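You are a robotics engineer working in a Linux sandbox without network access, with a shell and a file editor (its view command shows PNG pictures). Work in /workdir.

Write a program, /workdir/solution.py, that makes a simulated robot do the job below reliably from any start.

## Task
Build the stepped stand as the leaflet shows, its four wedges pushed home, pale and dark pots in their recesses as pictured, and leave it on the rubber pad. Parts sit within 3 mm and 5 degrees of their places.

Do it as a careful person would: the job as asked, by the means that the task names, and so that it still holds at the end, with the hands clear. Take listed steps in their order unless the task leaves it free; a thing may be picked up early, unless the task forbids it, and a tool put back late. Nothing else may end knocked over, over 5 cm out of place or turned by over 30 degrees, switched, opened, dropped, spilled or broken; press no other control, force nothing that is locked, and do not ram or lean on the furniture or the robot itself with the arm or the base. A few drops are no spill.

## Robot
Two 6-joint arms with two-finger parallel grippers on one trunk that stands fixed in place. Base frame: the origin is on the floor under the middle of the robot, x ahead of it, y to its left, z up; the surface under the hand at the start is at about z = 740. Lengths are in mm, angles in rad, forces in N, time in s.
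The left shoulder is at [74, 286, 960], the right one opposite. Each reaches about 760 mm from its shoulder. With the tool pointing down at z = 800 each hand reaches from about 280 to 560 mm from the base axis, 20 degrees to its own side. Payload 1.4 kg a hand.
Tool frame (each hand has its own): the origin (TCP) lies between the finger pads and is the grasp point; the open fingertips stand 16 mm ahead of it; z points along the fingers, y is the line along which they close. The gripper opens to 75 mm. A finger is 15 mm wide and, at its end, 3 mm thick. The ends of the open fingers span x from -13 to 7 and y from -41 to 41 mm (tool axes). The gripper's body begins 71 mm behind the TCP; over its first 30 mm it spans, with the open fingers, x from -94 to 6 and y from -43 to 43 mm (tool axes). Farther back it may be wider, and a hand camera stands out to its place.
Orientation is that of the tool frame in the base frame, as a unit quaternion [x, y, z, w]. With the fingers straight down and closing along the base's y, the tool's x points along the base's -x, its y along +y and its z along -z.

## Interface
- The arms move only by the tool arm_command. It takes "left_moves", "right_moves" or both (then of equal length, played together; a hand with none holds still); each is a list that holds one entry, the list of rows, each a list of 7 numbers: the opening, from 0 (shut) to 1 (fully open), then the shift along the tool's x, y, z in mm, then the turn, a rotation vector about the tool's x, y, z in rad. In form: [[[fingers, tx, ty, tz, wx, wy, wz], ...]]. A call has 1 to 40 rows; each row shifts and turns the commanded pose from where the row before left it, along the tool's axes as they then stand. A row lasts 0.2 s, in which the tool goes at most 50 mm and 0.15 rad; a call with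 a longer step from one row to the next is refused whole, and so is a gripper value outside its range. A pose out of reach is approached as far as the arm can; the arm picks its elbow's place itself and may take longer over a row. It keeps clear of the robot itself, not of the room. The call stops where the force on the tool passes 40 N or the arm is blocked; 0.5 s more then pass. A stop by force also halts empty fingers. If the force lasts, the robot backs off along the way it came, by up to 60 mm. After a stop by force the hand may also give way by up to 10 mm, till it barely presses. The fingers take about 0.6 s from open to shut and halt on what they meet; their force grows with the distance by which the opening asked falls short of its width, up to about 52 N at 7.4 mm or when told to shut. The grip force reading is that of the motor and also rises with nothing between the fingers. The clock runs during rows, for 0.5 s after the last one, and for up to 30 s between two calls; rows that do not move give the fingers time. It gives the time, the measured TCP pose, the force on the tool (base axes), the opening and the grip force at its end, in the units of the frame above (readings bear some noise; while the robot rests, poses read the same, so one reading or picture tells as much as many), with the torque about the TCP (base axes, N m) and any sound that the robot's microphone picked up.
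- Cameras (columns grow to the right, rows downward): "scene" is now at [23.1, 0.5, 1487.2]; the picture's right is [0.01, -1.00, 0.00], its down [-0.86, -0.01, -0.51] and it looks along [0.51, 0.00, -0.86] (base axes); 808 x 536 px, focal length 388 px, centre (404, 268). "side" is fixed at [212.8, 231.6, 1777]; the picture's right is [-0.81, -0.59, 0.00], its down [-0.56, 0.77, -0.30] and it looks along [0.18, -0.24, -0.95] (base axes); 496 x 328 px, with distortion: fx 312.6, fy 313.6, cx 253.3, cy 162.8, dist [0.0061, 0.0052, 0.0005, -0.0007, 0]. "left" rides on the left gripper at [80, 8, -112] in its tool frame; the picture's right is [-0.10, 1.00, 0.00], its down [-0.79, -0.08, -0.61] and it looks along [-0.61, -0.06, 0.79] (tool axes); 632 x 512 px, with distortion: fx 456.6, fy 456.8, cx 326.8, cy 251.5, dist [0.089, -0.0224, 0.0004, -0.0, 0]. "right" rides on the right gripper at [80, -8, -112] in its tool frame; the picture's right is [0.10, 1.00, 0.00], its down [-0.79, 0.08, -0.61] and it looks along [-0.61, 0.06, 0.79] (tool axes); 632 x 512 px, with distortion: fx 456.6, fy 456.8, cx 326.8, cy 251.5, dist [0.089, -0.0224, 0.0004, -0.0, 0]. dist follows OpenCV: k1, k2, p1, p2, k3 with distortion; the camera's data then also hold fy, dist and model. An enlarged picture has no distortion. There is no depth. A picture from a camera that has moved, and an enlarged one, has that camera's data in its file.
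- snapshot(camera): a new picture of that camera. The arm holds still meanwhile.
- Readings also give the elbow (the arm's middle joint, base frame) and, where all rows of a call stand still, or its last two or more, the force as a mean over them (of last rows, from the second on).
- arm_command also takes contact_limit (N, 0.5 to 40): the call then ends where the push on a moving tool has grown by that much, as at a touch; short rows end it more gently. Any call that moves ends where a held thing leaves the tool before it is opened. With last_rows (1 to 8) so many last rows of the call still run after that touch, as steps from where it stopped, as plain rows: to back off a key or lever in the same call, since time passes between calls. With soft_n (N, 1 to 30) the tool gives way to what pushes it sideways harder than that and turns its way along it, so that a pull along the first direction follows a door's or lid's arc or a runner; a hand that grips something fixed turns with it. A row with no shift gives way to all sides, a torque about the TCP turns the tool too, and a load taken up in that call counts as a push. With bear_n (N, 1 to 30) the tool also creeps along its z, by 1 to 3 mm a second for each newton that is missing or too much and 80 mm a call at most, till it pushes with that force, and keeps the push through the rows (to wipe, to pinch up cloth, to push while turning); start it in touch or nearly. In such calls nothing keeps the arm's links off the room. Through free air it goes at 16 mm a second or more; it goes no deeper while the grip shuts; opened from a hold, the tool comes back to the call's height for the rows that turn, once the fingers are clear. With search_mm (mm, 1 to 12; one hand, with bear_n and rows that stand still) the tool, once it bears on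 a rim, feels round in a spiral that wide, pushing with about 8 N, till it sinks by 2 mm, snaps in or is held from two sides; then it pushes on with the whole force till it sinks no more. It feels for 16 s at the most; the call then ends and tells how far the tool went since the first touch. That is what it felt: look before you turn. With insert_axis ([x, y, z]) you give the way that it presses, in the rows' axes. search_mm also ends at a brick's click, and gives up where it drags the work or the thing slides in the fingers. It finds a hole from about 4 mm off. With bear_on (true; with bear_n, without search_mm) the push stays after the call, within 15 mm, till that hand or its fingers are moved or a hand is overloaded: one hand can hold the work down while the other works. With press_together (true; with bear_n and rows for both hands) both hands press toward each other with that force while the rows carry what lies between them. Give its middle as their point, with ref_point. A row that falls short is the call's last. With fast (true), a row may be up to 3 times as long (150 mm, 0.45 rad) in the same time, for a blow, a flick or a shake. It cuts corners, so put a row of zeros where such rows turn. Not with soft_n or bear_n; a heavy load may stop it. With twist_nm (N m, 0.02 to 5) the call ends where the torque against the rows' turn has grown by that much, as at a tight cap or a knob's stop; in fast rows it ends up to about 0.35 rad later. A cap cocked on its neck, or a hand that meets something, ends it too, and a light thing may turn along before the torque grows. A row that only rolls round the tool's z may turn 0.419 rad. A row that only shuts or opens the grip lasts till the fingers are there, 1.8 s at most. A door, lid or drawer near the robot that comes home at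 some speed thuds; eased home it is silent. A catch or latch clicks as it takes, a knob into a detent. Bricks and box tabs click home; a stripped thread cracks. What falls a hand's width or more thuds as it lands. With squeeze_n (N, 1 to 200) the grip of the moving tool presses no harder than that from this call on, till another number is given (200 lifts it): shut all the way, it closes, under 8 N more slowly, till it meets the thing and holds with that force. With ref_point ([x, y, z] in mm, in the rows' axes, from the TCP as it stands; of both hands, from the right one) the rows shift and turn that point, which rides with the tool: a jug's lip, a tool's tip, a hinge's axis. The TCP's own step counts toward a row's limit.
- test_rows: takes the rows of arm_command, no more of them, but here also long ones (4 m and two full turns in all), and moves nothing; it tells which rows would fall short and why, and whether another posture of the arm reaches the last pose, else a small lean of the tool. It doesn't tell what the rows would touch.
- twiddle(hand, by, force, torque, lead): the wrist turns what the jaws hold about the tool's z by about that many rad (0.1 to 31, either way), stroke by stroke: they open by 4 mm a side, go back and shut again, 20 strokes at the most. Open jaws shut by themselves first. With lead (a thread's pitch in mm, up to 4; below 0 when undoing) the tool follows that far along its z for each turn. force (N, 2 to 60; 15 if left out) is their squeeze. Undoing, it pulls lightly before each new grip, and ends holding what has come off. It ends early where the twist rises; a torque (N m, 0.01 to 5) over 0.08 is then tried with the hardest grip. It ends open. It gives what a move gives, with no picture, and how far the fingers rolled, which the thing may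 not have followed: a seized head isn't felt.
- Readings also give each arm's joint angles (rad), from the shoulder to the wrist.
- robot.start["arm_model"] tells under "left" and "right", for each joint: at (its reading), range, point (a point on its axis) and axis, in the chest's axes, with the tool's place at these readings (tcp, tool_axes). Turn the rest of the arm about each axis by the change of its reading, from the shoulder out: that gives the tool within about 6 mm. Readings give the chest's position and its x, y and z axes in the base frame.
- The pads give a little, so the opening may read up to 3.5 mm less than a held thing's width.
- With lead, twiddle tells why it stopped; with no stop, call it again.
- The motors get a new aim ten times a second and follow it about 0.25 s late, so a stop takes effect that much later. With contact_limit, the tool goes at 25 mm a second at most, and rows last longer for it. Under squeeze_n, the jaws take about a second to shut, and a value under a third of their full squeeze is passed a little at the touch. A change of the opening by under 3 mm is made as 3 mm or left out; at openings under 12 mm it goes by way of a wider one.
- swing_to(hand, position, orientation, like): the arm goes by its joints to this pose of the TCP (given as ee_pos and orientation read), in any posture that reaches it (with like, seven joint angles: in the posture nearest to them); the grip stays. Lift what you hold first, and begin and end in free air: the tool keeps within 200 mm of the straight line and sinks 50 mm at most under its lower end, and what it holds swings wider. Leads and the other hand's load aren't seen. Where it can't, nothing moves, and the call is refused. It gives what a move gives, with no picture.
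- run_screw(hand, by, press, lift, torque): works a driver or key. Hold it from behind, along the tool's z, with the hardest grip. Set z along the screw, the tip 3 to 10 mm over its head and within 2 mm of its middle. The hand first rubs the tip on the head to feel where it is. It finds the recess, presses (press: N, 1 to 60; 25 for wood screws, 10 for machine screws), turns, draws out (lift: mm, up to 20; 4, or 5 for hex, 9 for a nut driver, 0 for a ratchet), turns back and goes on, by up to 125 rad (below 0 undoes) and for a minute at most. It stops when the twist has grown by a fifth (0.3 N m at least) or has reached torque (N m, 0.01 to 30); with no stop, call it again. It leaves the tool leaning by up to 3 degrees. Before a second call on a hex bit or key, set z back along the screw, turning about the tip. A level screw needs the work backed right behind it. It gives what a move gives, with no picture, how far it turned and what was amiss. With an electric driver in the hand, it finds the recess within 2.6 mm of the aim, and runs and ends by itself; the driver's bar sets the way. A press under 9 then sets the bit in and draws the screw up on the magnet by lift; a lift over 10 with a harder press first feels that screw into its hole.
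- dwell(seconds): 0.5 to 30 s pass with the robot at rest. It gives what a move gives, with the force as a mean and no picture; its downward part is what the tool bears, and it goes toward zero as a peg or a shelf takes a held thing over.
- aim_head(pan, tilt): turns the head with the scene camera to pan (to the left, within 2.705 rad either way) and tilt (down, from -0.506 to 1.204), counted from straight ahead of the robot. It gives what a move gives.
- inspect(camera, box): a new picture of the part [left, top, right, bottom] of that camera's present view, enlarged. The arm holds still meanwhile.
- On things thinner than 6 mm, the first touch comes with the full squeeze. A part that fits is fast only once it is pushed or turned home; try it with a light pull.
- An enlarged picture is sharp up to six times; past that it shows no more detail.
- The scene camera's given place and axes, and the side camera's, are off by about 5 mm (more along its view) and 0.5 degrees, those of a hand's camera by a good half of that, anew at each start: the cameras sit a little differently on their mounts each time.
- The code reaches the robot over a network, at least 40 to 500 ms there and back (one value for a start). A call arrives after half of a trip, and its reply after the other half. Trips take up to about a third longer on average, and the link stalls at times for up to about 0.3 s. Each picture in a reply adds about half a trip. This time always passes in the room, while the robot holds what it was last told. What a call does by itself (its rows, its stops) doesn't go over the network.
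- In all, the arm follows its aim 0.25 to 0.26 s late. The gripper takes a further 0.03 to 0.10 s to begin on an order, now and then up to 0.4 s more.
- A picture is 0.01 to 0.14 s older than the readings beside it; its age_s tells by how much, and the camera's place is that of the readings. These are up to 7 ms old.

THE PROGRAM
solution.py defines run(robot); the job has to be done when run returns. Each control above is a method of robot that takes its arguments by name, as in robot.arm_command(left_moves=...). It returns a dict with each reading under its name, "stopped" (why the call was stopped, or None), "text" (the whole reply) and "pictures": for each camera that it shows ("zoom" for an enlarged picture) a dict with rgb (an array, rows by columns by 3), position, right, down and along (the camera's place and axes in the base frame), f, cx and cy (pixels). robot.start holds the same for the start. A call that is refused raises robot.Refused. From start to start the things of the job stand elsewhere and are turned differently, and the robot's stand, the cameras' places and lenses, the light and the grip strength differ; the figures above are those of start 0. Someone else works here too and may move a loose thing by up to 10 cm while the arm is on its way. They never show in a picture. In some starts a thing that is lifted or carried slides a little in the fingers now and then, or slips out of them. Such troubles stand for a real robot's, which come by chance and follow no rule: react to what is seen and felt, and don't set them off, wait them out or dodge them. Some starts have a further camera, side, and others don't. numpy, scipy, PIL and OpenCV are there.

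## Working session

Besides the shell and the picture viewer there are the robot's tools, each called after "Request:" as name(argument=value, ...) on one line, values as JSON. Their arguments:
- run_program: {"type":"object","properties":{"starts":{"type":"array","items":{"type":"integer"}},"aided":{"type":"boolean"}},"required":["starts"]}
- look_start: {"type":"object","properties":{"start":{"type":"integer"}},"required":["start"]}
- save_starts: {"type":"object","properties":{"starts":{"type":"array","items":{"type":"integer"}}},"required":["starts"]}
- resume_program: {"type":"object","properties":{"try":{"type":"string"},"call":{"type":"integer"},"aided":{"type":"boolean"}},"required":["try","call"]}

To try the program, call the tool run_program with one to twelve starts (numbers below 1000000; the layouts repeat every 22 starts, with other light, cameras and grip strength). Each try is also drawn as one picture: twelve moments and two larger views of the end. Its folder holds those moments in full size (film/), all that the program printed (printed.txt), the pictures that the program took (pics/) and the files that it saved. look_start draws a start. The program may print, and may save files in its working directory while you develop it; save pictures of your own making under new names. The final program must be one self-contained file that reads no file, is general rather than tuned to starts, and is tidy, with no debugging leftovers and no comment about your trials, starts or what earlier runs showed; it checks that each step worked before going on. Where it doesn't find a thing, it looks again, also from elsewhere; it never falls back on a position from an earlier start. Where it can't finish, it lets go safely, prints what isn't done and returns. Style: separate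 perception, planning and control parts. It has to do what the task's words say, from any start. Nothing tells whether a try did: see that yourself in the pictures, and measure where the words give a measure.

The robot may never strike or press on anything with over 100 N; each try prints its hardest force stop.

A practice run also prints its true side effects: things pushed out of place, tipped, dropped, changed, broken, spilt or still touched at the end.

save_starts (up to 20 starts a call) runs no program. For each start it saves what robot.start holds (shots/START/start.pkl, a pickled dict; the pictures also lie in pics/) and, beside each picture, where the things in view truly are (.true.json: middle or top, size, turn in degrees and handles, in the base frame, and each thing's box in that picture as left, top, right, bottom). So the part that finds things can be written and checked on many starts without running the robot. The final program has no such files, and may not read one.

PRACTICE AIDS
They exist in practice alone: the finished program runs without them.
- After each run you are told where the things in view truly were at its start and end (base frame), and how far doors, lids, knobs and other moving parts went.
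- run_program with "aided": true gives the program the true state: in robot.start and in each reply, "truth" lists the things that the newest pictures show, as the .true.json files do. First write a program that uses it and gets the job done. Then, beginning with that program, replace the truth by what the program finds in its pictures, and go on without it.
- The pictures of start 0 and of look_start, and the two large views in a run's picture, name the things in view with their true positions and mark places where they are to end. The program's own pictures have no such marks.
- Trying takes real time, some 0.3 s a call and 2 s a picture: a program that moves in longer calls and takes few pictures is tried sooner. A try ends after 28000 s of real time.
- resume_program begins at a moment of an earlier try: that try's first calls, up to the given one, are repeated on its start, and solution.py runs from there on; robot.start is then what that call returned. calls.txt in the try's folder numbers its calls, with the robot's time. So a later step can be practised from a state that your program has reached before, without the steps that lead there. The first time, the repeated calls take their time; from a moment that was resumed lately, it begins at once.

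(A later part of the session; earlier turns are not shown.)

```bash
cd /workdir && cat src/j_job.py
```

```text
# ---------------------------------------------------------------- the job

SCOOP = 12.0


def board_grasps():
    return [Grasp((x, 0, 88), X, 12, lean, merit=-0.15 * abs(lean - 30) - 0.2 * abs(x - 28), spare=18)
            for x in (18, 28, 38) for lean in range(15, 60, 5)]


def stretcher_grasps():
    return [Grasp((0, y, -4.5), -Y, 32, lean, tip, merit=-0.15 * abs(lean - 30) - 0.1 * abs(y) - 1.5 * abs(tip))
            for y in (0, 15, 30) for lean in range(15, 50, 5) for tip in (0, 3, 6, 9)]


def wedge_grasps():
    """The hand leans to the wedge's -x side and has its camera there."""
    return [Grasp((0, 0, 30), X, 7, lean, merit=-0.1 * abs(lean - 30), spare=12) for lean in range(8, 58, 2)]


def blind_wedge_grasps():
    """The hand stands almost upright, with its camera on the wedge's +x side."""
    return [Grasp((0, 0, 30), -X, 7, lean, merit=-0.3 * abs(lean + 8), spare=12) for lean in range(-20, 0, 2)]


def shelf_grasps():
    return [Grasp((0, y, 1.5), -Y, 58, lean, tip, merit=-0.15 * abs(lean - 25) - 0.1 * abs(y - 35) - 1.5 * abs(tip))
            for y in (10, 35) for lean in range(15, 50, 5) for tip in (0, 3, 6)]


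def sign_grasps(side):
    return [Grasp((0, side * y, 27), -side * Y, 6, lean, side * tip, spare=16,
                  merit=-0.15 * abs(lean - 30) - 0.05 * abs(y - 20) - 1.5 * abs(tip))
            for y in (0, 20, 40, 60) for lean in range(15, 65, 5) for tip in (0, 3, 6, 9)]


@functools.cache
def pot_grasps():
    """Round the whole pot or, where there is no room for that, by one wall."""
    leans = range(-15, 70, 5)
    return [Grasp((0, 0, 34), X, 46, lean, 0, -0.15 * abs(lean - 25) - 0.4 * (abs(turn) + abs(18 - spare)), spare, 0, turn)
            for lean in leans for turn, spare in ((0, 18), (0, 12), (12, 20), (-12, 20), (22, 24), (-22, 24))] \
        + [Grasp((2, side * 20.6, 39), X, 4, lean, 0, -18 - 0.15 * abs(lean - 20) - 0.3 * abs(turn), 15, side * -6.2, turn)
           for lean in leans for side in (1, -1) for turn in (0, 13, -13, 25, -25)]


def rim_grasps():
    """The far rim of a shelf's recess."""
    return [Grasp((24.5, y, RECESS_Z + 0.7), -Y, 9, lean, merit=-0.2 * lean, spare=11)
            for y in (RECESS_Y, -RECESS_Y) for lean in range(5, 40, 5)]


def rakes(shape):
    """The open fingertips behind a flat part, just over the table."""
    height = shape.high[2] - shape.low[2]
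    return [Grasp((shape.high[0] + 10 + height * math.tan(math.radians(lean)), 0, shape.low[2] + 3), X, 60, lean,
                  merit=-0.2 * lean) for lean in range(20, 70, 5)]


def in_mortise(x, depth, up, droop):
    """A stretcher's pose in the first board's frame: so deep in a mortise, so far over its floor, its far end drooping."""
    return pose((x, 6, MORTISE_Z - 7 + up), rot(X * -math.radians(droop))) @ pose((0, TENON_END - depth, 6))


def standing(T):
    """The nearest pose that is upright on the pad."""
    return pose((*T[:2, 3], PAD_Z), rot(Z * yaw_of(T)))


def resting_poses(shape):
    """How a part may lie on the table, and the turns about the vertical that tell those poses apart."""
    turns = range(-180 // len(shape.symmetries), 180 // len(shape.symmetries), 5 if shape is POT else 2)
    return [(pose(Z * (TABLE_Z - shape.low[2])), turns)]


class Job:
    def __init__(self, robot):
        self.rig, self.world = Rig(robot), World()
        self.eyes = Eyes(self.rig, self.world)
        self.hands = Hands(self.rig, self.world, self.eyes)
        self.left, self.right = self.rig.arms
        self.used = []

    # -- finding things

    def survey(self):
        eyes, world = self.eyes, self.world
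        for arm, y in ((self.left, 400), (self.right, -360)):
            above = [shifted(arm.tool.T, Z * up) for up in (50, 25, 0)]
            arm.glide([next((T for T in above if arm.slack(T) > 0.06), above[-1])])
            arm.swing(hand_pose((300, y, 1015), X, 15))
        eyes.face((380, -50))
        pads = eyes.search([eyes.wide], (150, -350), (650, 250), "pad", PAD, pose(Z * PAD_Z), range(-20, 21), least=0.4)
        if not pads:
            raise Trouble("the pad is not to be seen")
        world.set_pad(pads[0].T)
        for arm in self.rig.arms:
            pictures = []
            arm.glide([hand_pose((400, 330 if arm.sign > 0 else world.pad.T[1, 3] - 300, 1050), X, 62)])
            for opening in (75, 41, 14):
                arm.set_fingers(opening)
                pictures.append((self.rig.picture(arm.side), arm.opening))
            eyes.calibrate_hand(arm, pictures)
            arm.glide([self.hands.rest_pose(arm)])
        centre = world.pad.T[:2, 3]
        eyes.face(centre)
        low, high = centre + (-170, -450), centre + (340, 450)
        views = [eyes.wide] + eyes.tiles(low, high)
        eyes.calibrate_head(views)
        near, half = range(-12, 13, 2), range(-90, 90, 2)
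        for name, shape, z, turns, count in (("board", BOARD, 745, near, 2), ("shelf", SHELF, TABLE_Z, half, 3),
                                             ("stretcher", STRETCHER, TABLE_Z + 6, half, 2), ("sign", SIGN, 745, near, 1),
                                             ("pot", POT, TABLE_Z, range(-45, 45, 5), 6)):
            world.parts += eyes.search(views, low, high, name, shape, pose(Z * z), turns, count)
        eyes.calibrate_head(views)
        world.fixtures += eyes.search(views, centre + (150, -300), centre + (400, 300), "leaflet", LEAFLET,
                                      pose(Z * TABLE_Z), range(-20, 21), least=0.3)
        first, second = sorted(world.of(BOARD), key=lambda b: -b.T[1, 3])
        self.boards = first, second
        rack = Body("rack", RACK, shifted(between(first.T, second.T, 0.5), -5 * Z), doubt=ON_TABLE)
        holder = Body("sign holder", SIGN_HOLDER, shifted(world.of(SIGN)[0].T, -5 * Z), doubt=ON_TABLE)
        world.fixtures += [rack, holder]
        eyes.fit(views, [rack, holder], [rack, holder]).keep()
        self.stand = Body("stand", None, world.pad.T @ pose((-10, -14, 0)))

    def warm_up(self):
        """Lets each hand see the table from a few sides, which tells its arm's errors."""
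        pad = self.world.pad
        for arm, looks in ((self.left, (((-20, 220, 130), X, 10), ((20, 200, 110), -Y, 25))),
                           (self.right, (((0, -130, 250), X, 15), ((0, -80, 200), X, 30)))):
            for point, front, lean in looks:
                self.hands.travel(arm, hand_pose(pad.at(point), front, lean))
                self.eyes.look(arm)
            if arm is self.left:
                self.hands.park(arm)

    def loose(self, *shapes):
        return [b for shape in shapes for b in self.world.of(shape) if b not in self.used]

    def review(self, *shapes):
        """Makes sure that loose parts of some kinds have stayed where they were."""
        parts = self.loose(*shapes)
        if parts:
            view = self.eyes.scene_view(corners_of(parts))
            for part in parts:
                if self.eyes.misses(view, part):
                    self.find(part)

    def find(self, part):
        """Searches for a part round where it was, then all over the table; tells whether it was found."""
        eyes, world, centre = self.eyes, self.world, self.world.pad.T[:2, 3]
        table = centre + (-180, -450), centre + (450, 480)
        world.parts.remove(part)
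        found = []
        for reach in (130 + part.shape.high.max(), 1000):
            low, high = np.clip([part.T[:2, 3] - reach, part.T[:2, 3] + reach], *table)
            views = eyes.tiles(low, high)
            for rest, turns in resting_poses(part.shape):
                found = found or eyes.search(views, low, high, part.name, part.shape, rest, turns)
            if found:
                part.T, part.doubt = found[0].T, found[0].doubt
                break
        world.parts.append(part)
        self.note("find", part.name, bool(found), P6(part.T))
        return bool(found)

    def attempt(self, step, *arguments):
        """Does a step, and does it again after finding a part that went astray."""
        for _ in range(4):
            try:
                return step(*arguments)
            except Lost as lost:
                self.note("LOST", lost.part.name, P6(lost.part.T), TRUE(lost.part.name))
                self.recover(lost.part)
        raise Trouble("parts keep going astray")

    def recover(self, part):
        for arm in self.rig.arms:
            if arm.held is part:
                self.hands.forget(arm)
            if not arm.held:
                self.hands.park(arm)
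        if not self.find(part):
            raise Trouble("the %s is not to be found" % part.name)

    # -- getting hold of parts

    def fetch(self, arm, part, grasps, later, ignore=(), doubt=ON_TABLE):
        """Picks a part up with a grasp that suits its later poses; where there is none, moves it to where there is."""
        hands = self.hands
        for _ in range(3):
            grasp = hands.choose(arm, part, grasps, later, ignore)
            if grasp:
                hands.take(arm, part, grasp, doubt)
                return hands.lift(arm, 25)
            if part.shape in (STRETCHER, SHELF):
                self.shift(arm, part, grasps, later)
            else:
                self.pass_on(arm, part, grasps, later, ignore, doubt)
        raise Trouble("the %s can't be taken" % part.name)

    def shift(self, arm, part, grasps, later):
        """Rakes a flat part nearer, or drags a shelf away from the trunk, to where the hand can span it."""
        hands, start = self.hands, part.T if part.T[0, 0] > 0 else part.T @ part.shape.symmetries[1]
        for way in sorted([*range(-200, -10, 10), *range(20, 80, 10)], key=abs):
            goal = start @ pose(X * (way + math.copysign(12, way)))
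            part.T = start @ pose(X * way)
            fits = self.room_at(part, goal, 4) and hands.choose(arm, part, grasps, later)
            part.T = start
            means = rakes(part.shape) if way < 0 else rim_grasps() * (part.shape is SHELF)
            grasp = fits and hands.choose(arm, part, means, [shifted(goal, 3 * Z)], turnable=False)
            if grasp:
                return hands.slide(arm, part, grasp, goal, pinch=way > 0)
        raise Trouble("the %s is out of reach" % part.name)

    def room_at(self, part, T, room):
        others = [b for b in self.world.things() + self.world.fences[:1] if b is not part and b.shape is not TABLE]
        return Obstacles(others).clearance([(part.shape, T, 0)], room) >= room

    def easiest(self, arm, parts, grasps, later):
        """Of like parts, the one that is best taken next."""
        def rank(part):
            grasp = self.hands.choose(arm, part, grasps, later)
            if grasp:
                return grasp.merit
            return -60 if self.hands.choose(arm, part, grasps) else -100 - part.T[0, 3]

        return max(parts, key=rank)

    def spots(self, part, taker):
        """Where a part may be set down for a new grip."""
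        if part.shape is WEDGE:
            spots = [self.frame[2 + index].T @ pose((0, y, 6), rot(Z * math.radians(turn)))
                     for index, y, turn in ((1, 0, 0), (0, 0, 90), (0, 40, -30), (0, 0, 0))]
            return spots[taker is self.right:]
        spots = [self.world.pad.T @ pose((x, y, TABLE_Z - PAD_Z)) for x in range(-100, 240, 30) for y in range(-370, -160, 30)]
        spots = [T for T in spots if self.room_at(part, T, 22)]
        return sorted(spots, key=lambda T: np.linalg.norm(T[:3, 3] - part.T[:3, 3]))

    def pass_on(self, taker, part, grasps, later, ignore, doubt):
        """Sets a part down where a hand can take it the way it is needed."""
        hands, giver, start = self.hands, self.right, part.T
        hands.park(giver)
        for spot in self.spots(part, taker):
            part.T = spot
            second = hands.choose(taker, part, grasps, later, ignore)
            part.T = start
            first = second and hands.choose(giver, part, wedge_grasps() if part.shape is WEDGE else grasps,
                                            [shifted(spot, 2 * Z)], ignore)
            if first:
                break
        else:
            raise Trouble("the %s can't be brought to its place" % part.name)
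        hands.take(giver, part, first, doubt)
        hands.lift(giver, 25)
        hands.set_down(giver, spot)
        if taker is not giver:
            hands.park(giver)

    # -- the frame

    def stand_board(self, arm, board, T):
        hands = self.hands
        hands.take(arm, board, hands.choose(arm, board, board_grasps(), [T]), spread((2, 1, 0.1), (2, 0.1, 0.5)))
        hands.lift(arm, 30)
        hands.travel(arm, hands.tool_for(arm, shifted(T, Z * 14)))
        hands.measure(arm, scene=board.at(BOARD.corners))
        hands.bring(arm, shifted(T, Z * 3))
        arm.load = None
        arm.glide([hands.tool_for(arm, shifted(T, -Z * 3))], 0.1)

    def hold(self, arm, board, later=()):
        """Gets hold of a board where it stands."""
        if arm.held is not board:
            grasp = self.hands.choose(arm, board, board_grasps(), later)
            self.hands.take(arm, board, grasp, spread((1, 1, 0.2), (1.5, 0.1, 0.5)))

    def first_board(self):
        self.stand_board(self.right, self.boards[0], self.stand.T @ pose(-Y * BOARD_Y))

    def stretcher(self, x):
        hands, arm, board = self.hands, self.left, self.boards[0]
        tip = -Y * TENON_END

        def place(depth, up=1.0, droop=3.0):
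            return board.T @ in_mortise(x, depth, up, droop)

        def measure():
            board.doubt, board.surprise = spread(0.3, 0.15), spread(1.5, 0.7)
            hands.measure(arm, [board], corners_of([board, part]))

        self.hold(self.right, board)
        later = [place(-20, 0), place(TENON, 0)]
        part = self.easiest(arm, self.loose(STRETCHER), stretcher_grasps(), later)
        self.fetch(arm, part, stretcher_grasps(), later)
        hands.travel(arm, hands.tool_for(arm, place(-20, 4)))
        joint = Joint(place, 16, Z, (1.1, 2.4), tip, -board.T[:3, 1])
        hands.insert(arm, joint, measure)
        for beyond in (3, 7, 12):
            arm.glide([hands.tool_for(arm, place(TENON + beyond, 0.3))], 0.15)
            measure()
            self.note("home", joint.depth(part), arm.force)
            if joint.depth(part) > TENON - 1.5:
                break
        arm.glide([hands.tool_for(arm, place(TENON + 2, 0, DROOP))], 0.15)
        measure()
        self.note("lowered", apply(inv(board.T), part.at(tip)), arm.force)
        hands.let_go(arm)
        self.used.append(part)

    def second_board(self):
        self.hands.let_go(self.right)
        self.hands.park(self.left)
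        self.stand_board(self.right, self.boards[1], self.stand.T @ pose(Y * (TENON_END + 15)))
        self.hands.let_go(self.right)
        self.frame = [*self.boards, *sorted(self.world.of(STRETCHER), key=lambda b: b.T[0, 3])]

    def measure_tenons(self, arm, loose=0.15):
        """Finds the stretchers that hang in the first board; loose is how far they may have been raised, in degrees."""
        first, second, *stretchers = self.frame
        first.doubt, first.surprise = hinged(spread((0.3, 0.3, 0.1), (0.3, 0.05, 0.2)), -6 * Y), spread(1.5, 1)
        for part in stretchers:
            part.doubt = hinged(spread((0.2, 0.4, 0.05), (loose, 0.05, 0.2)), -Y * BOARD_Y)
            part.surprise = hinged(spread((0.6, 2, 0.1), (2 * loose, 0.1, 1.2)), -Y * BOARD_Y)
        free = [first, *stretchers] + [second] * (arm.held is second)
        if not self.eyes.look(arm, free, stretchers, corners_of(stretchers + [second])):
            raise Trouble("the stretchers can't be made out")

    def tenon_ends(self):
        return np.array([part.at((0, TENON_END, -6)) for part in self.frame[2:]])

    def raise_tenons(self):
        """Tilts the first board back until the stretchers' free ends are higher than the second board's mortises."""
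        hands, arm, (first, _, *stretchers) = self.hands, self.right, self.frame
        for part, x in zip(stretchers, MORTISE_X):
            part.parent, part.local = first, in_mortise(x, TENON, 0, DROOP)
        upright, tilt = standing(first.T), 5.0
        for _ in range(6):
            T = turned(upright, upright[:3, 0] * math.radians(tilt), apply(upright, -6 * Y))
            arm.glide([hands.tool_for(arm, shifted(T, -4 * Z))], 0.15)
            self.measure_tenons(arm)
            short = PAD_Z + 31 - self.tenon_ends()[:, 2].mean()
            self.note("tilt", tilt, P6(first.T), short, *[P6(p.local) for p in stretchers], TRUE("stretcher"))
            if short < 1.5:
                return
            tilt += min(4.5, short / 3.3)
        raise Trouble("the stretchers' ends don't rise")

    def thread_on(self):
        """The second board leans back, reaches under the tenons' ends with its mortises' lower edges, scoops them up
        and straightens over them."""
        hands, arm, second = self.hands, self.left, self.boards[1]
        edges = np.array([(x, -6, MORTISE_Z - 7) for x in MORTISE_X])
        edge = edges.mean(0)

        def level():
            ends = self.tenon_ends()
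            along = unit((ends[1] - ends[0]) * (1, 1, 0))
            return pose(ends.mean(0), np.array([along, np.cross(Z, along), Z]).T)

        def place(depth, up, lean, frame=None):
            return (level() if frame is None else frame) @ pose((0, -depth, up), rot(X * -math.radians(lean))) @ pose(-edge)

        def depths():
            return -apply(inv(level()), second.at(edges))[:, 1]

        self.hold(self.right, self.boards[0])
        self.hold(arm, second, [self.stand.T @ pose(Y * BOARD_Y), second.T @ pose(Z * 6, rot(X * -math.radians(SCOOP)))])
        self.raise_tenons()
        arm.bear()
        arm.glide([shifted(arm.tool.T, Z * 8)], 0.3)
        for reach in (1.9, 1.9, 1.2, 2.6, 1.9, 1.2, 2.6):
            hands.bring(arm, place(-5, -3.5, SCOOP), edge, 2.0)
            self.measure_tenons(arm)
            for _ in range(5):
                hands.bring(arm, place(reach, -3.5, SCOOP), edge, 0.7)
                self.measure_tenons(arm)
                miss = apply(inv(place(reach, -3.5, SCOOP)), second.at(edge)) - edge
                self.note("reach", depths(), miss)
                if np.abs(depths() - reach).max() < 0.8 and np.abs(miss).max() < 1.6:
                    break
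            frame = level()
            arm.glide([hands.tool_for(arm, place(*stage, frame)) for stage in
                       ((reach, 3.5, SCOOP), (5, 3.5, SCOOP / 2), (10, 2.5, 0), (16, 1.5, -1))], 0.1)
            self.measure_tenons(arm, 0.5)
            self.note("scooped", depths(), arm.force, TRUE("stretcher"), TRUE("board"))
            if depths().min() > 8:
                return
            arm.glide([hands.tool_for(arm, place(-6, 1.5, 0, frame))], 0.15)
            for part, x in zip(self.frame[2:], MORTISE_X):
                part.local = in_mortise(x, TENON, 0, DROOP)
        raise Trouble("the second board does not go onto the tenons")

    def close_frame(self):
        hands, left, right = self.hands, self.left, self.right
        first, second, *stretchers = self.frame
        left.glide([shifted(left.tool.T, -10 * first.T[:3, 1])], 0.15)
        upright = standing(first.T)
        right.glide([hands.tool_for(right, shifted(upright, -4 * Z))], 0.15)
        for part, x in zip(stretchers, MORTISE_X):
            part.local = in_mortise(x, TENON, 0, -0.5)
        for beyond in (3, 7, 10, 14, 18):
            left.glide([hands.tool_for(left, upright @ pose((0, 2 * BOARD_Y - beyond, 1.5)))], 0.15)
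            self.measure_tenons(left, 0.5)
            spans = apply(inv(first.T) @ second.T, [(x, 0, MORTISE_Z) for x in MORTISE_X])[:, 1]
            self.note("spans", beyond, spans, P6(inv(first.T) @ second.T), left.force)
            if beyond > 3 and spans.max() < 2 * BOARD_Y + 1:
                break
        if spans.max() > 2 * BOARD_Y + 3:
            raise Trouble("the frame does not close")
        middle = between(first.T, second.T, 0.5)
        hands.let_go(left)
        hands.let_go(right)
        hands.park(left)
        hands.park(right)
        self.stand.T = standing(middle)
        places = [-Y * BOARD_Y, Y * BOARD_Y] + [(x, 0, MORTISE_Z - 1) for x in MORTISE_X]
        for part, place in zip(self.frame, places):
            part.parent, part.local = self.stand, pose(place)
        self.watch(2.0)
        self.watch(0.5)

    def slacken(self, amount=0.3):
        """Allows for the stand having been nudged, and for the play of its joints."""
        plays = [spread((1, 1, 0.01), (0.01, 0.01, 0.5))] + [spread((0.3, 1, 0.1), (0.5, 0.02, 0.5))] * 2 \
            + [spread((0.4, 1, 0.1), (0.02, 1, 0.3))] * 2
        for body, play in zip([self.stand, *self.frame], plays):
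            body.doubt, body.surprise = amount ** 2 * play, 9 * play
        return [self.stand, *self.frame]

    def watch(self, amount=1.0):
        free = self.slacken(amount)
        fit = self.eyes.fit([self.eyes.scene_view(corners_of(self.frame))], self.frame, free)
        fit.keep()
        for part in free:
            self.note(part.name, P6(part.local), fit.support(part))

    # -- the wedges

    def find_wedges(self):
        eyes, world = self.eyes, self.world
        centre = world.pad.T[:2, 3]
        low, high = centre + (-170, -450), centre + (380, -120)
        self.review(POT)
        views = eyes.tiles(low, high)
        world.parts += eyes.search(views, low, high, "pot", POT, pose(Z * TABLE_Z), range(-45, 45, 5), 6 - len(world.of(POT)))
        holder, = eyes.search(views, low, high, "wedge holder", WEDGE_HOLDER, pose(Z * TABLE_Z), range(-12, 13, 2))
        world.fixtures.append(holder)
        wedges = [Body("wedge", WEDGE, holder.T @ pose((0, y, 5)), doubt=spread((1, 0.5, 0.05), 1)) for y in (51, 17, -17, -51)]
        world.parts += wedges
        eyes.check(wedges)

    def wedge_joint(self, side, index):
        """A wedge starts close to the board and goes on along the slot's outer end, clear of the mortise's floor."""
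        stretcher = self.frame[2 + index]

        def path(depth):
            tilt = np.interp(depth, (10, 16), (4.7, WEDGE_TAPER))
            out = SLOT_END - 6 - max(depth, 0) * math.tan(math.radians(tilt + WEDGE_TAPER)) - np.interp(depth, (3, 8), (2.2, 0))
            R = rot(X * -side * math.radians(tilt)) @ np.array([-side * Y, side * X, Z]).T
            return stretcher.T @ pose((0, side * out, 6 - depth), R)

        return Joint(path, WEDGE_HOME, stretcher.T[:3, 0], (0.7, 2.2), light=9, firm=13, aside=1.5 * side * stretcher.T[:3, 1])

    def wedge(self, side, index):
        hands, joint = self.hands, self.wedge_joint(side, index)
        arm = self.left if side > 0 else self.right
        self.review(POT)
        part = max(self.loose(WEDGE), key=lambda b: b.T[1, 3])
        self.fetch(arm, part, blind_wedge_grasps() if (side, index) == (-1, 1) else wedge_grasps(),
                   [joint.path(-10), joint.path(WEDGE_HOME)], self.world.of(WEDGE_HOLDER) + [self.frame[2 + index]],
                   spread((1, 1, 0.1), 1.5))
        hands.travel(arm, hands.tool_for(arm, joint.path(-14)))
        hands.insert(arm, joint, lambda: hands.measure(arm, self.slacken(), apply(joint.path(0), 2 * WEDGE.corners)))
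        self.note("seated", P6(inv(self.frame[2 + index].T) @ part.T))
        hands.let_go(arm, self.stand, Z * 25 + Y * side * 10)
        part.doubt = spread((0.3, 0.3, 1.5), 1)
        seen = self.eyes.look(arm, [part, *self.slacken()], [part])
        self.note("wedge depth", seen, joint.depth(part), P6(inv(self.frame[2 + index].T) @ part.T), TRUE("wedge"))
        self.used.append(part)
        hands.park(arm)

    # -- shelves, sign and pots

    def bridge(self, x, z):
        """The pose midway between the same point of both boards."""
        ends = [board.at((x, 0, z)) for board in self.boards]
        across = unit(ends[1] - ends[0])
        ahead = unit(np.cross(across, Z))
        return pose(np.mean(ends, 0), np.array([ahead, across, np.cross(ahead, across)]).T)

    def leave(self, arm, joint):
        """Lets a part go in its place and makes sure that it sits there."""
        part, goal = arm.held, joint.path(joint.home)
        self.hands.let_go(arm, self.stand)
        part.T, part.doubt = goal, spread(1, 0.7)
        seen = self.eyes.look(arm, [part], scene=corners_of([part]))
        self.note("left", part.name, seen, P6(inv(goal) @ part.T))
        self.used.append(part)

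    def shelf(self, level):
        hands, arm = self.hands, self.left
        self.review(SHELF)
        joint = Joint(lambda depth: self.bridge(STEP_X[level], STEP_Z[level] + 10 - depth), 10, self.stand.T[:3, 1], (0.9, 3.0))
        hover = joint.path(-10) @ pose(-6 * X)
        part = self.easiest(arm, self.loose(SHELF), shelf_grasps(), [hover, joint.path(10)])
        self.fetch(arm, part, shelf_grasps(), [hover, joint.path(10)])
        hands.travel(arm, hands.tool_for(arm, hover))
        hands.insert(arm, joint, lambda: hands.measure(arm, self.slacken()[:3], corners_of([part])))
        self.leave(arm, joint)

    def sign(self):
        hands, part = self.hands, self.world.of(SIGN)[0]

        def path(depth):
            return self.bridge(POST_X, SLOT_Z - depth)

        def measure():
            hands.measure(arm, self.slacken()[:3], corners_of([part]))

        for arm in self.rig.arms:
            hands.park(arm)
        later = [path(-34), path(NOTCH_DEPTH)]
        arm = self.left if hands.choose(self.left, part, sign_grasps(1), later) else self.right
        self.fetch(arm, part, sign_grasps(arm.sign), later, doubt=spread((1, 3, 0.1), (0.1, 2, 0.5)))
        hands.travel(arm, hands.tool_for(arm, path(-34)))
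        hands.insert(arm, Joint(lambda depth: path(depth - 22), 16, self.stand.T[:3, 0], (1.5, 4), light=0, firm=0), measure)
        joint = Joint(path, NOTCH_DEPTH, self.stand.T[:3, 1], (1.0, 3))
        hands.insert(arm, joint, measure)
        self.leave(arm, joint)
        hands.park(arm)

    def sort_pots(self):
        self.review(POT)
        pots = self.world.of(POT)
        view = self.eyes.scene_view(corners_of(pots))
        pots.sort(key=lambda part: self.eyes.shade(view, part))
        self.note("shades", *[self.eyes.shade(view, part) for part in pots])
        self.pale = pots[3:]

    def pot(self, level, side):
        hands, arm = self.hands, self.right
        shelf = sorted(self.world.of(SHELF), key=lambda b: b.T[2, 3])[level]
        joint = Joint(lambda depth: shelf.T @ pose((0, side * RECESS_Y, 10 - depth)), 4, self.stand.T[:3, 1], (1.6, 2.4),
                      light=1, firm=1)
        later = [joint.path(-10), joint.path(4)]
        hands.park(arm)
        self.review(POT)
        part = self.easiest(arm, [b for b in self.loose(POT) if (b in self.pale) == (PALE_SIDE[level] == side)], pot_grasps(), later)
        self.fetch(arm, part, pot_grasps(), later)
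        hands.travel(arm, hands.tool_for(arm, joint.path(-12) @ pose(-4 * X)))
        hands.insert(arm, joint, lambda: hands.measure(arm, self.slacken()[:1]))
        self.leave(arm, joint)

    def note(self, *values):
        pass

    def steps(self):
        return [(self.survey,), (self.warm_up,), (self.first_board,)] \
            + [(self.stretcher, x) for x in MORTISE_X[::-1]] \
            + [(self.second_board,), (self.thread_on,), (self.close_frame,), (self.find_wedges,)] \
            + [(self.wedge, side, index) for index in (0, 1) for side in (-1, 1)] \
            + [(self.shelf, level) for level in range(3)] + [(self.sign,), (self.sort_pots,)] \
            + [(self.pot, level, side) for level in range(3) for side in (1, -1)]

    def run(self, first=0):
        for self.done, step in list(enumerate(self.steps()))[first:]:
            self.attempt(*step)
        self.hands.park(self.right)


def run(robot):
    Job(robot).run()
```

```bash
cd /workdir && cat src/i_hands.py src/h_arm.py
```

```text
# ---------------------------------------------------------------- control: taking, carrying and letting go

PINCH = np.array([-1.0, 0.0, 11.0])
HOVER = 45.0


class Grasp:
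    """A pose of the tool in a part's frame: the fingertips pinch over a point and reach down to its level. The faces
    that they meet may slope; the hand may be tipped or turned against them, and they come round as it closes."""

    def __init__(self, point, front, width, lean, tip=0.0, merit=0.0, spare=14.0, slope=0.0, turn=0.0):
        T = hand_pose((0, 0, 0), rot(Z * math.radians(turn)) @ front, lean, slope + tip)
        self.width, self.opening, self.merit = width, min(width + spare, Arm.STROKE), merit
        self.axis, self.point = hand_pose((0, 0, 0), front, 0, slope)[:3, 1], np.asarray(point, float)
        lowest = min(apply(T @ local, shape.solids[0])[:, 2].min() for shape, local in finger_poses(self.opening))
        self.T = shifted(T, self.point - (*apply(T, PINCH)[:2], lowest))


class Joint:
    """How a part goes into its place."""

    def __init__(self, path, home, across, play, point=(0, 0, 0), way=-Z, light=3.0, firm=3.0, aside=0.0):
        self.path, self.home, self.way = path, home, way    # its pose at each depth, its last depth, its direction
        self.point, self.across, self.play = point, across, play    # what enters, the tight way, play that and the other way
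        self.light, self.firm, self.aside = light, firm, aside    # forces to enter, to go home, to keep on course

    def depth(self, part):
        return (part.at(self.point) - apply(self.path(0), self.point)) @ self.way

    def miss(self, part):
        return part.at(self.point) - apply(self.path(self.depth(part)), self.point)


class Hands:
    """Moves of the arms that are planned round the room and checked by the cameras."""

    def __init__(self, rig, world, eyes):
        self.rig, self.world, self.eyes = rig, world, eyes

    def planner(self, arm, ignore=(), opening=None):
        return Planner(arm, self.world, [a for a in self.rig.arms if a is not arm], ignore, opening)

    def travel(self, arm, T, ignore=()):
        route = self.planner(arm, ignore).route(T)
        arm.lead = 0.5 * arm.lead
        arm.glide(route, 0.8 if arm.held else 1.0)
        arm.settle(T, 4.0)

    def rest_pose(self, arm):
        if arm.sign > 0:
            return hand_pose((300, 400, 1000), X, 15)
        return hand_pose((290, self.world.pad.T[1, 3] - 350, 1015), X, 15)

    def park(self, arm):
        if np.linalg.norm(gap(arm.tool.T, self.rest_pose(arm))[0]) > 30:
            self.travel(arm, self.rest_pose(arm))

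    def choose(self, arm, part, grasps, later=(), ignore=(), turnable=True):
        """The best grasp that can be taken where the part is and kept at its later poses, or None. A part that looks
        the same from several sides is renamed to suit."""
        now, then = self.planner(arm, ignore), self.planner(arm, [part, *ignore])
        best, top, start = None, -np.inf, part.T
        for grasp in sorted(grasps, key=lambda g: -g.merit):
            if grasp.merit + 30 <= top:
                break
            now.opening = then.opening = grasp.opening
            kept = None
            for symmetry in part.shape.symmetries[:None if turnable else 1]:
                ease = now.ease([shifted(start @ symmetry @ grasp.T, Z * up) for up in (3, HOVER)])
                if ease > 0 and grasp.merit + ease > top:
                    kept = then.ease([T @ grasp.T for T in later]) if kept is None else kept
                    if kept > 0 and grasp.merit + min(ease, kept) > top:
                        best, top, part.T = grasp, grasp.merit + min(ease, kept), start @ symmetry
        return best

    def approach(self, arm, part, grasp, doubt):
        """Sets the open fingers to a grasp, finding the part again from close by."""
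        arm.order = grasp.opening
        self.travel(arm, shifted(part.T @ grasp.T, Z * HOVER))
        part.doubt, part.surprise = doubt, 6 * doubt
        if not self.eyes.look(arm, [part]):
            raise Lost(part)
        arm.move(shifted(part.T @ grasp.T, Z * 16), 1.5)
        part.doubt = part.doubt + 0.1 * doubt
        if not self.eyes.look(arm, [part]):
            raise Lost(part)
        arm.move(shifted(part.T @ grasp.T, Z * 2.5), 1.5)
        arm.move(part.T @ grasp.T, 0.9, PINCH)

    def slide(self, arm, part, grasp, T, pinch):
        """Moves a flat part over the table to a pose, pinched or only with the fingertips behind it."""
        self.approach(arm, part, grasp, ON_TABLE)
        slack = T[:3, 0] * (0 if pinch else 8)
        if pinch:
            arm.set_fingers(0)
        arm.glide([shifted(T @ grasp.T, -slack)], 0.25)
        if pinch:
            arm.set_fingers(grasp.opening)
        arm.glide([T @ grasp.T, shifted(T @ grasp.T, Z * HOVER)], 0.5)
        part.T, part.doubt = T, 2 * ON_TABLE
        if not self.eyes.look(arm, [part]):
            raise Lost(part)

    def take(self, arm, part, grasp, doubt=ON_TABLE):
        """Closes the fingers on a part."""
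        self.approach(arm, part, grasp, doubt)
        arm.set_fingers(0)
        if not grasp.width - 4.5 < arm.opening < grasp.width + 3:
            arm.set_fingers(grasp.opening)
            arm.glide([shifted(arm.tool.T, Z * HOVER)], 0.5)
            raise Lost(part)
        arm.held, arm.grip_width, arm.grasp = part, arm.opening, grasp
        part.attach(arm.tool)
        across = part.local[:3, :3] @ grasp.axis
        part.local = turned(part.local, np.cross(across, Y * np.sign(across[1])), PINCH)
        part.local = shifted(part.local, -Y * apply(part.local, grasp.point)[1])
        back = block_diag(*[part.local[:3, :3].T] * 2)
        part.surprise = hinged(back @ spread((4, 0.5, 4), (1.2, 6, 1.2)) @ back.T, apply(inv(part.local), PINCH))
        part.doubt = spread(0.4, 0.6) + 0.02 * part.surprise

    def lift(self, arm, height):
        arm.bear()
        arm.glide([shifted(arm.tool.T, Z * height)], 0.4)
        self.measure(arm)

    def measure(self, arm, others=(), scene=None):
        """Finds the held part in the hand, and other bodies with it."""
        if not self.eyes.look(arm, [arm.held, *others], need=[], scene=scene):
            raise Trouble("the %s can't be made out in the hand" % arm.held.name)

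    def tool_for(self, arm, T):
        """The pose of the tool that gives the held part this pose."""
        return T @ inv(arm.held.local)

    def bring(self, arm, T, point=(0, 0, 0), within=0.8):
        """Takes the held part straight to a pose, most exactly at a point of it."""
        arm.move(self.tool_for(arm, T), within, apply(arm.held.local, point))

    def line_up(self, arm, joint, measure, offset):
        """Brings the held part to just before its opening, always the same way, so that the joints' friction repeats."""
        for again in range(6):
            poses = [self.tool_for(arm, shifted(joint.path(depth), offset)) for depth in (-5, -5, -5, -3.8, -2.6, -1.6, -1.3, -1.3)]
            arm.play(poses)
            arm.correct(poses[-1])
            measure()
            miss, allowed = joint.miss(arm.held) - offset, 1 + 0.15 * again
            self.note("line", miss, joint.depth(arm.held))
            if (np.abs([miss @ joint.across, np.linalg.norm(miss)]) < 0.55 * allowed * np.array(joint.play)).all():
                return

    def drive(self, arm, joint, offset):
        """Slides the held part into its joint, pressing the harder the less it advances."""
        force, point = 0.0, apply(arm.held.local, joint.point)
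        for _ in range(30):
            before = joint.depth(arm.held)
            arm.effort = force * joint.way + (force > 0) * joint.aside, point
            steps = (1, 2, 3, 4, 4) if force else (1.2, 2.4, 3.6, 4.8, 6, 6)
            arm.play([self.tool_for(arm, shifted(joint.path(min(before + step, joint.home + 1)), offset)) for step in steps])
            depth = joint.depth(arm.held)
            self.note("drive", force, depth, joint.miss(arm.held), arm.force)
            if depth < before + 2:
                short = depth - 0.2 * force < joint.home - 2
                most = joint.light if depth < 0.3 * joint.home else joint.firm * (2 if short else 1)
                if force >= most:
                    break
                force = min(most, force + max(3, force / 2))
        arm.effort = None
        arm.play([self.tool_for(arm, joint.path(joint.depth(arm.held) - 0.2 * force))] * 4)

    def insert(self, arm, joint, measure):
        """Lines the held part up by sight and pushes it home; where it lands on the rim, tries again a little aside."""
        measure()
        self.bring(arm, joint.path(-5), joint.point, 2.0)
        for side in (0, 0, 1, -1, 0, 2, -2):
            offset = 1.2 * side * joint.play[0] * joint.across
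            self.line_up(arm, joint, measure, offset)
            self.drive(arm, joint, offset)
            measure()
            self.note("driven", joint.depth(arm.held), TRUE(arm.held.name))
            if joint.depth(arm.held) > 0.5 * joint.home:
                return
            self.bring(arm, joint.path(-6), joint.point, 2.5)
        raise Trouble("the %s does not go into its place" % arm.held.name)

    def set_down(self, arm, T):
        """Stands the held part on a level surface."""
        part = arm.held
        self.travel(arm, self.tool_for(arm, shifted(T, Z * 14)))
        self.measure(arm)
        self.bring(arm, shifted(T, Z * 2))
        arm.load = None
        arm.glide([self.tool_for(arm, shifted(T, -Z * 2))], 0.1)
        self.let_go(arm)
        part.T = pose((*part.T[:2, 3], T[2, 3]), rot(Z * yaw_of(part.T)))
        part.doubt = ON_TABLE
        if not self.eyes.look(arm, [part]):
            raise Lost(part)

    def note(self, *values):
        pass

    def let_go(self, arm, parent=None, way=Z * HOVER):
        part = arm.held
        arm.relax()
        part.attach(parent)
        arm.held, part.surprise = None, spread(2, 2)
        arm.set_fingers(arm.grasp.opening)
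        arm.glide([shifted(arm.tool.T, way)], 0.5)

    def forget(self, arm):
        """Gives up a part that has left the hand."""
        part, arm.held = arm.held, None
        part.attach(None)
        arm.relax()
        arm.set_fingers(arm.grasp.opening)
        arm.glide([shifted(arm.tool.T, Z * 20)], 0.5)
        part.T = pose((*part.T[:2, 3], TABLE_Z - part.shape.low[2]), rot(Z * yaw_of(part.T)))


# ---------------------------------------------------------------- control

class Lost(Trouble):
    """A part is not where it was, on the table or in a hand."""

    def __init__(self, part):
        super().__init__("the %s went astray" % part.name)
        self.part = part


class Rig:
    """The link to the robot; every reply brings both arms up to date."""

    def __init__(self, robot):
        self.robot = robot
        self.arms = self.left, self.right = Arm(self, "left"), Arm(self, "right")

    def call(self, name, **arguments):
        reply = getattr(self.robot, name)(**arguments)
        for arm in self.arms:
            arm.take_in(reply)
        return reply

    def picture(self, camera, box=None):
        reply = self.robot.snapshot(camera=camera) if box is None else self.robot.inspect(camera=camera, box=box)
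        return next(iter(reply["pictures"].values()))


class Arm:
    """One arm. Poses given to it and told by it are true poses in the room, not readings."""

    STROKE = 75.0
    STIFFNESS = np.array([80.0, 80, 80, 10, 10, 10]) * 1000

    def __init__(self, rig, side):
        start = rig.robot.start
        self.rig, self.side, self.sign = rig, side, 1 if side == "left" else -1
        self.kin = Kinematics(start["arm_model"][side], np.array(start["chest position"]))
        self.calibration = Calibration(self.kin, self.kin.inverse(hand_pose((400, 150 * self.sign, 820), X)))
        self.tool = Body("hand", palm_shape(self.sign), np.eye(4))
        self.fingers = [Body("finger", shape, np.eye(4), self.tool) for shape in FINGERS]
        self.link_solids = link_solids(self.kin)
        self.links = [Body("link", shape, T) for shape, T in self.link_solids]
        self.held = self.grasp = self.grip_width = self.effort = self.load = None
        self.take_in(start)
        self.camera = Body("camera", None, inv(self.read) @ camera_pose(start["pictures"][side]), self.tool,
                           spread((3, 3, 5), 0.35))
        self.aim, self.order = self.read, min(self.opening, self.STROKE)
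        self.lead, self.sense, self.friction = np.zeros(6), np.zeros(6), np.array([2.5, 3.5, 2, 2.5, 3, 3.5]) / 1000

    def take_in(self, reply):
        self.q = np.array(reply[self.side + "_joint angles"])[[0, 1, 3, 4, 5, 6]]
        told = pose(reply[self.side + "_ee_pos"], Rotation.from_quat(reply[self.side + "_orientation"]).as_matrix())
        self.read = between(told, self.kin.forward(self.q), 0.5)
        self.opening = reply[self.side + "_opening"]
        self.force = np.array(reply[self.side + "_ft_force"])
        self.calibration.follow(self.q, self.read)
        self.refresh()

    def refresh(self):
        self.tool.T = self.calibration.true_pose()
        for finger, (_, T) in zip(self.fingers, finger_poses(self.opening)):
            finger.local = T
        for link, frame, (_, T) in zip(self.links, self.kin.frames(self.q)[1:], self.link_solids):
            link.T = frame @ T

    def bodies(self):
        return [self.tool] + self.fingers + self.links

    def posture(self, T):
        return self.calibration.posture_for(T)

    def slack(self, T):
        return self.kin.slack(self.posture(T))

    def solids(self, T, opening):
        """The shapes of the hand and the links, their poses and their berths, if the tool were at this pose."""
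        frames = self.kin.frames(self.posture(T))[1:]
        return [(shape, T @ local, 0) for shape, local in finger_poses(opening)] + [(self.tool.shape, T, 4)] \
            + [(shape, frame @ local, 6) for frame, (shape, local) in zip(frames, self.link_solids)]

    def _send(self, aims, **options):
        """Plays rows through the given aims."""
        rows = []
        for aim in aims:
            d, w = gap(self.aim, aim)
            n = 1 + int(max(np.linalg.norm(d) / 48, np.linalg.norm(w) / 0.145))
            for i in range(n):
                step = inv(between(self.aim, aim, i / n)) @ between(self.aim, aim, (i + 1) / n)
                rows.append([self.order / self.STROKE, *map(float, step[:3, 3]), *map(float, rotvec(step))])
            self.aim = aim
        for i in range(0, len(rows), 40):
            reply = self.rig.call("arm_command", **{self.side + "_moves": [rows[i:i + 40]]}, **options)
            stopped = reply["stopped"] or "out of reach" in reply["text"] and "out of reach"
            if stopped:
                self.aim, self.lead = self.read, np.zeros(6)
                break
        for arm in self.rig.arms:
            if arm.held and (arm.opening < arm.grip_width - 3 or arm is self and "left the tool" in reply["text"]):
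                raise Lost(arm.held)
        return stopped

    def play(self, poses, **options):
        """Sends the tool through poses, one to a row; tells why it was stopped, if it was."""
        postures = [self.posture(T) for T in poses]
        if any(q is None for q in postures):
            raise Trouble("a place is out of reach")
        aims = []
        for before, q in zip([self.q] + postures, postures):
            self.sense = np.clip(self.sense + (q - before) / 0.003, -1, 1)
            aims.append(self.kin.forward(q + self.lead + self.friction * self.sense + self._strain(q)))
        return self._send(aims, **options)

    def _strain(self, q):
        """How far the soft joints must be asked beyond a posture to bear the load and to exert the effort there, each
        a force and the point of the tool at which it acts."""
        wrench = np.zeros(6)
        for force, point in filter(None, (self.load, self.effort)):
            wrench += np.r_[force, np.cross(self.kin.forward(q)[:3, :3] @ point, force)]
        return self.kin.jacobian(q).T @ wrench / self.STIFFNESS

    def bear(self):
        """Takes the held part's weight."""
        weight, centre = self.held.shape.heft
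        self.load = weight * Z, apply(self.held.local, centre)

    def glide(self, waypoints, pace=1.0):
        """Goes along straight lines through the waypoints, gently at their ends."""
        poses, A = [], self.tool.T
        for B in waypoints:
            d, w = gap(A, B)
            n = math.ceil(max(np.linalg.norm(d) / 26, np.linalg.norm(w) / 0.085) / pace + 0.6)
            poses += [between(A, B, 0.5 - 0.5 * math.cos(math.pi * i / n)) for i in range(1, n + 1)]
            A = B
        stopped = self.play(poses + [A] * 2)
        if stopped:
            raise Trouble("the %s arm was stopped: %s" % (self.side, stopped))

    def swing(self, T):
        """Goes to a pose with all joints turning evenly, so that none comes to its end on the way."""
        turn = self.posture(T) - self.q
        shares = 0.5 - 0.5 * np.cos(np.linspace(0, math.pi, 5 + int(np.abs(turn).max() / 0.06)))
        self.play([self.kin.forward(self.q + s * turn) for s in shares[1:]] + [T] * 2)

    def correct(self, T):
        """Learns from how the tool has missed the pose that it was sent to."""
        weights = np.array([1, 1, 1, 120, 120, 120])
        miss = np.linalg.lstsq(self.kin.jacobian(self.q) * weights[:, None], np.concatenate(gap(self.tool.T, T)) * weights,
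                               rcond=0.02)[0]
        self.lead = np.clip(self.lead + 0.6 * miss, -0.05, 0.05)

    def settle(self, T, within=0.8, point=(0, 0, 0), tries=3):
        """Works off what friction and load leave between the tool, at a point of it, and a pose."""
        for _ in range(tries):
            if np.linalg.norm(apply(T, point) - self.tool.at(point)) < within \
                    and np.linalg.norm(gap(self.tool.T, T)[1]) < 0.012 * within:
                return
            self.correct(T)
            self.play([T] * 3)

    def move(self, T, within=0.8, point=(0, 0, 0), pace=0.5):
        self.glide([T], pace)
        self.settle(T, within, point)

    def set_fingers(self, width):
        self.order = float(np.clip(width, 0, self.STROKE))
        self._send([self.aim])

    def relax(self):
        """Lets the tool stop pressing on anything."""
        self.sense, self.lead, self.effort, self.load = np.zeros(6), 0.5 * self.lead, None, None
        self.play([self.tool.T] * 2)
```

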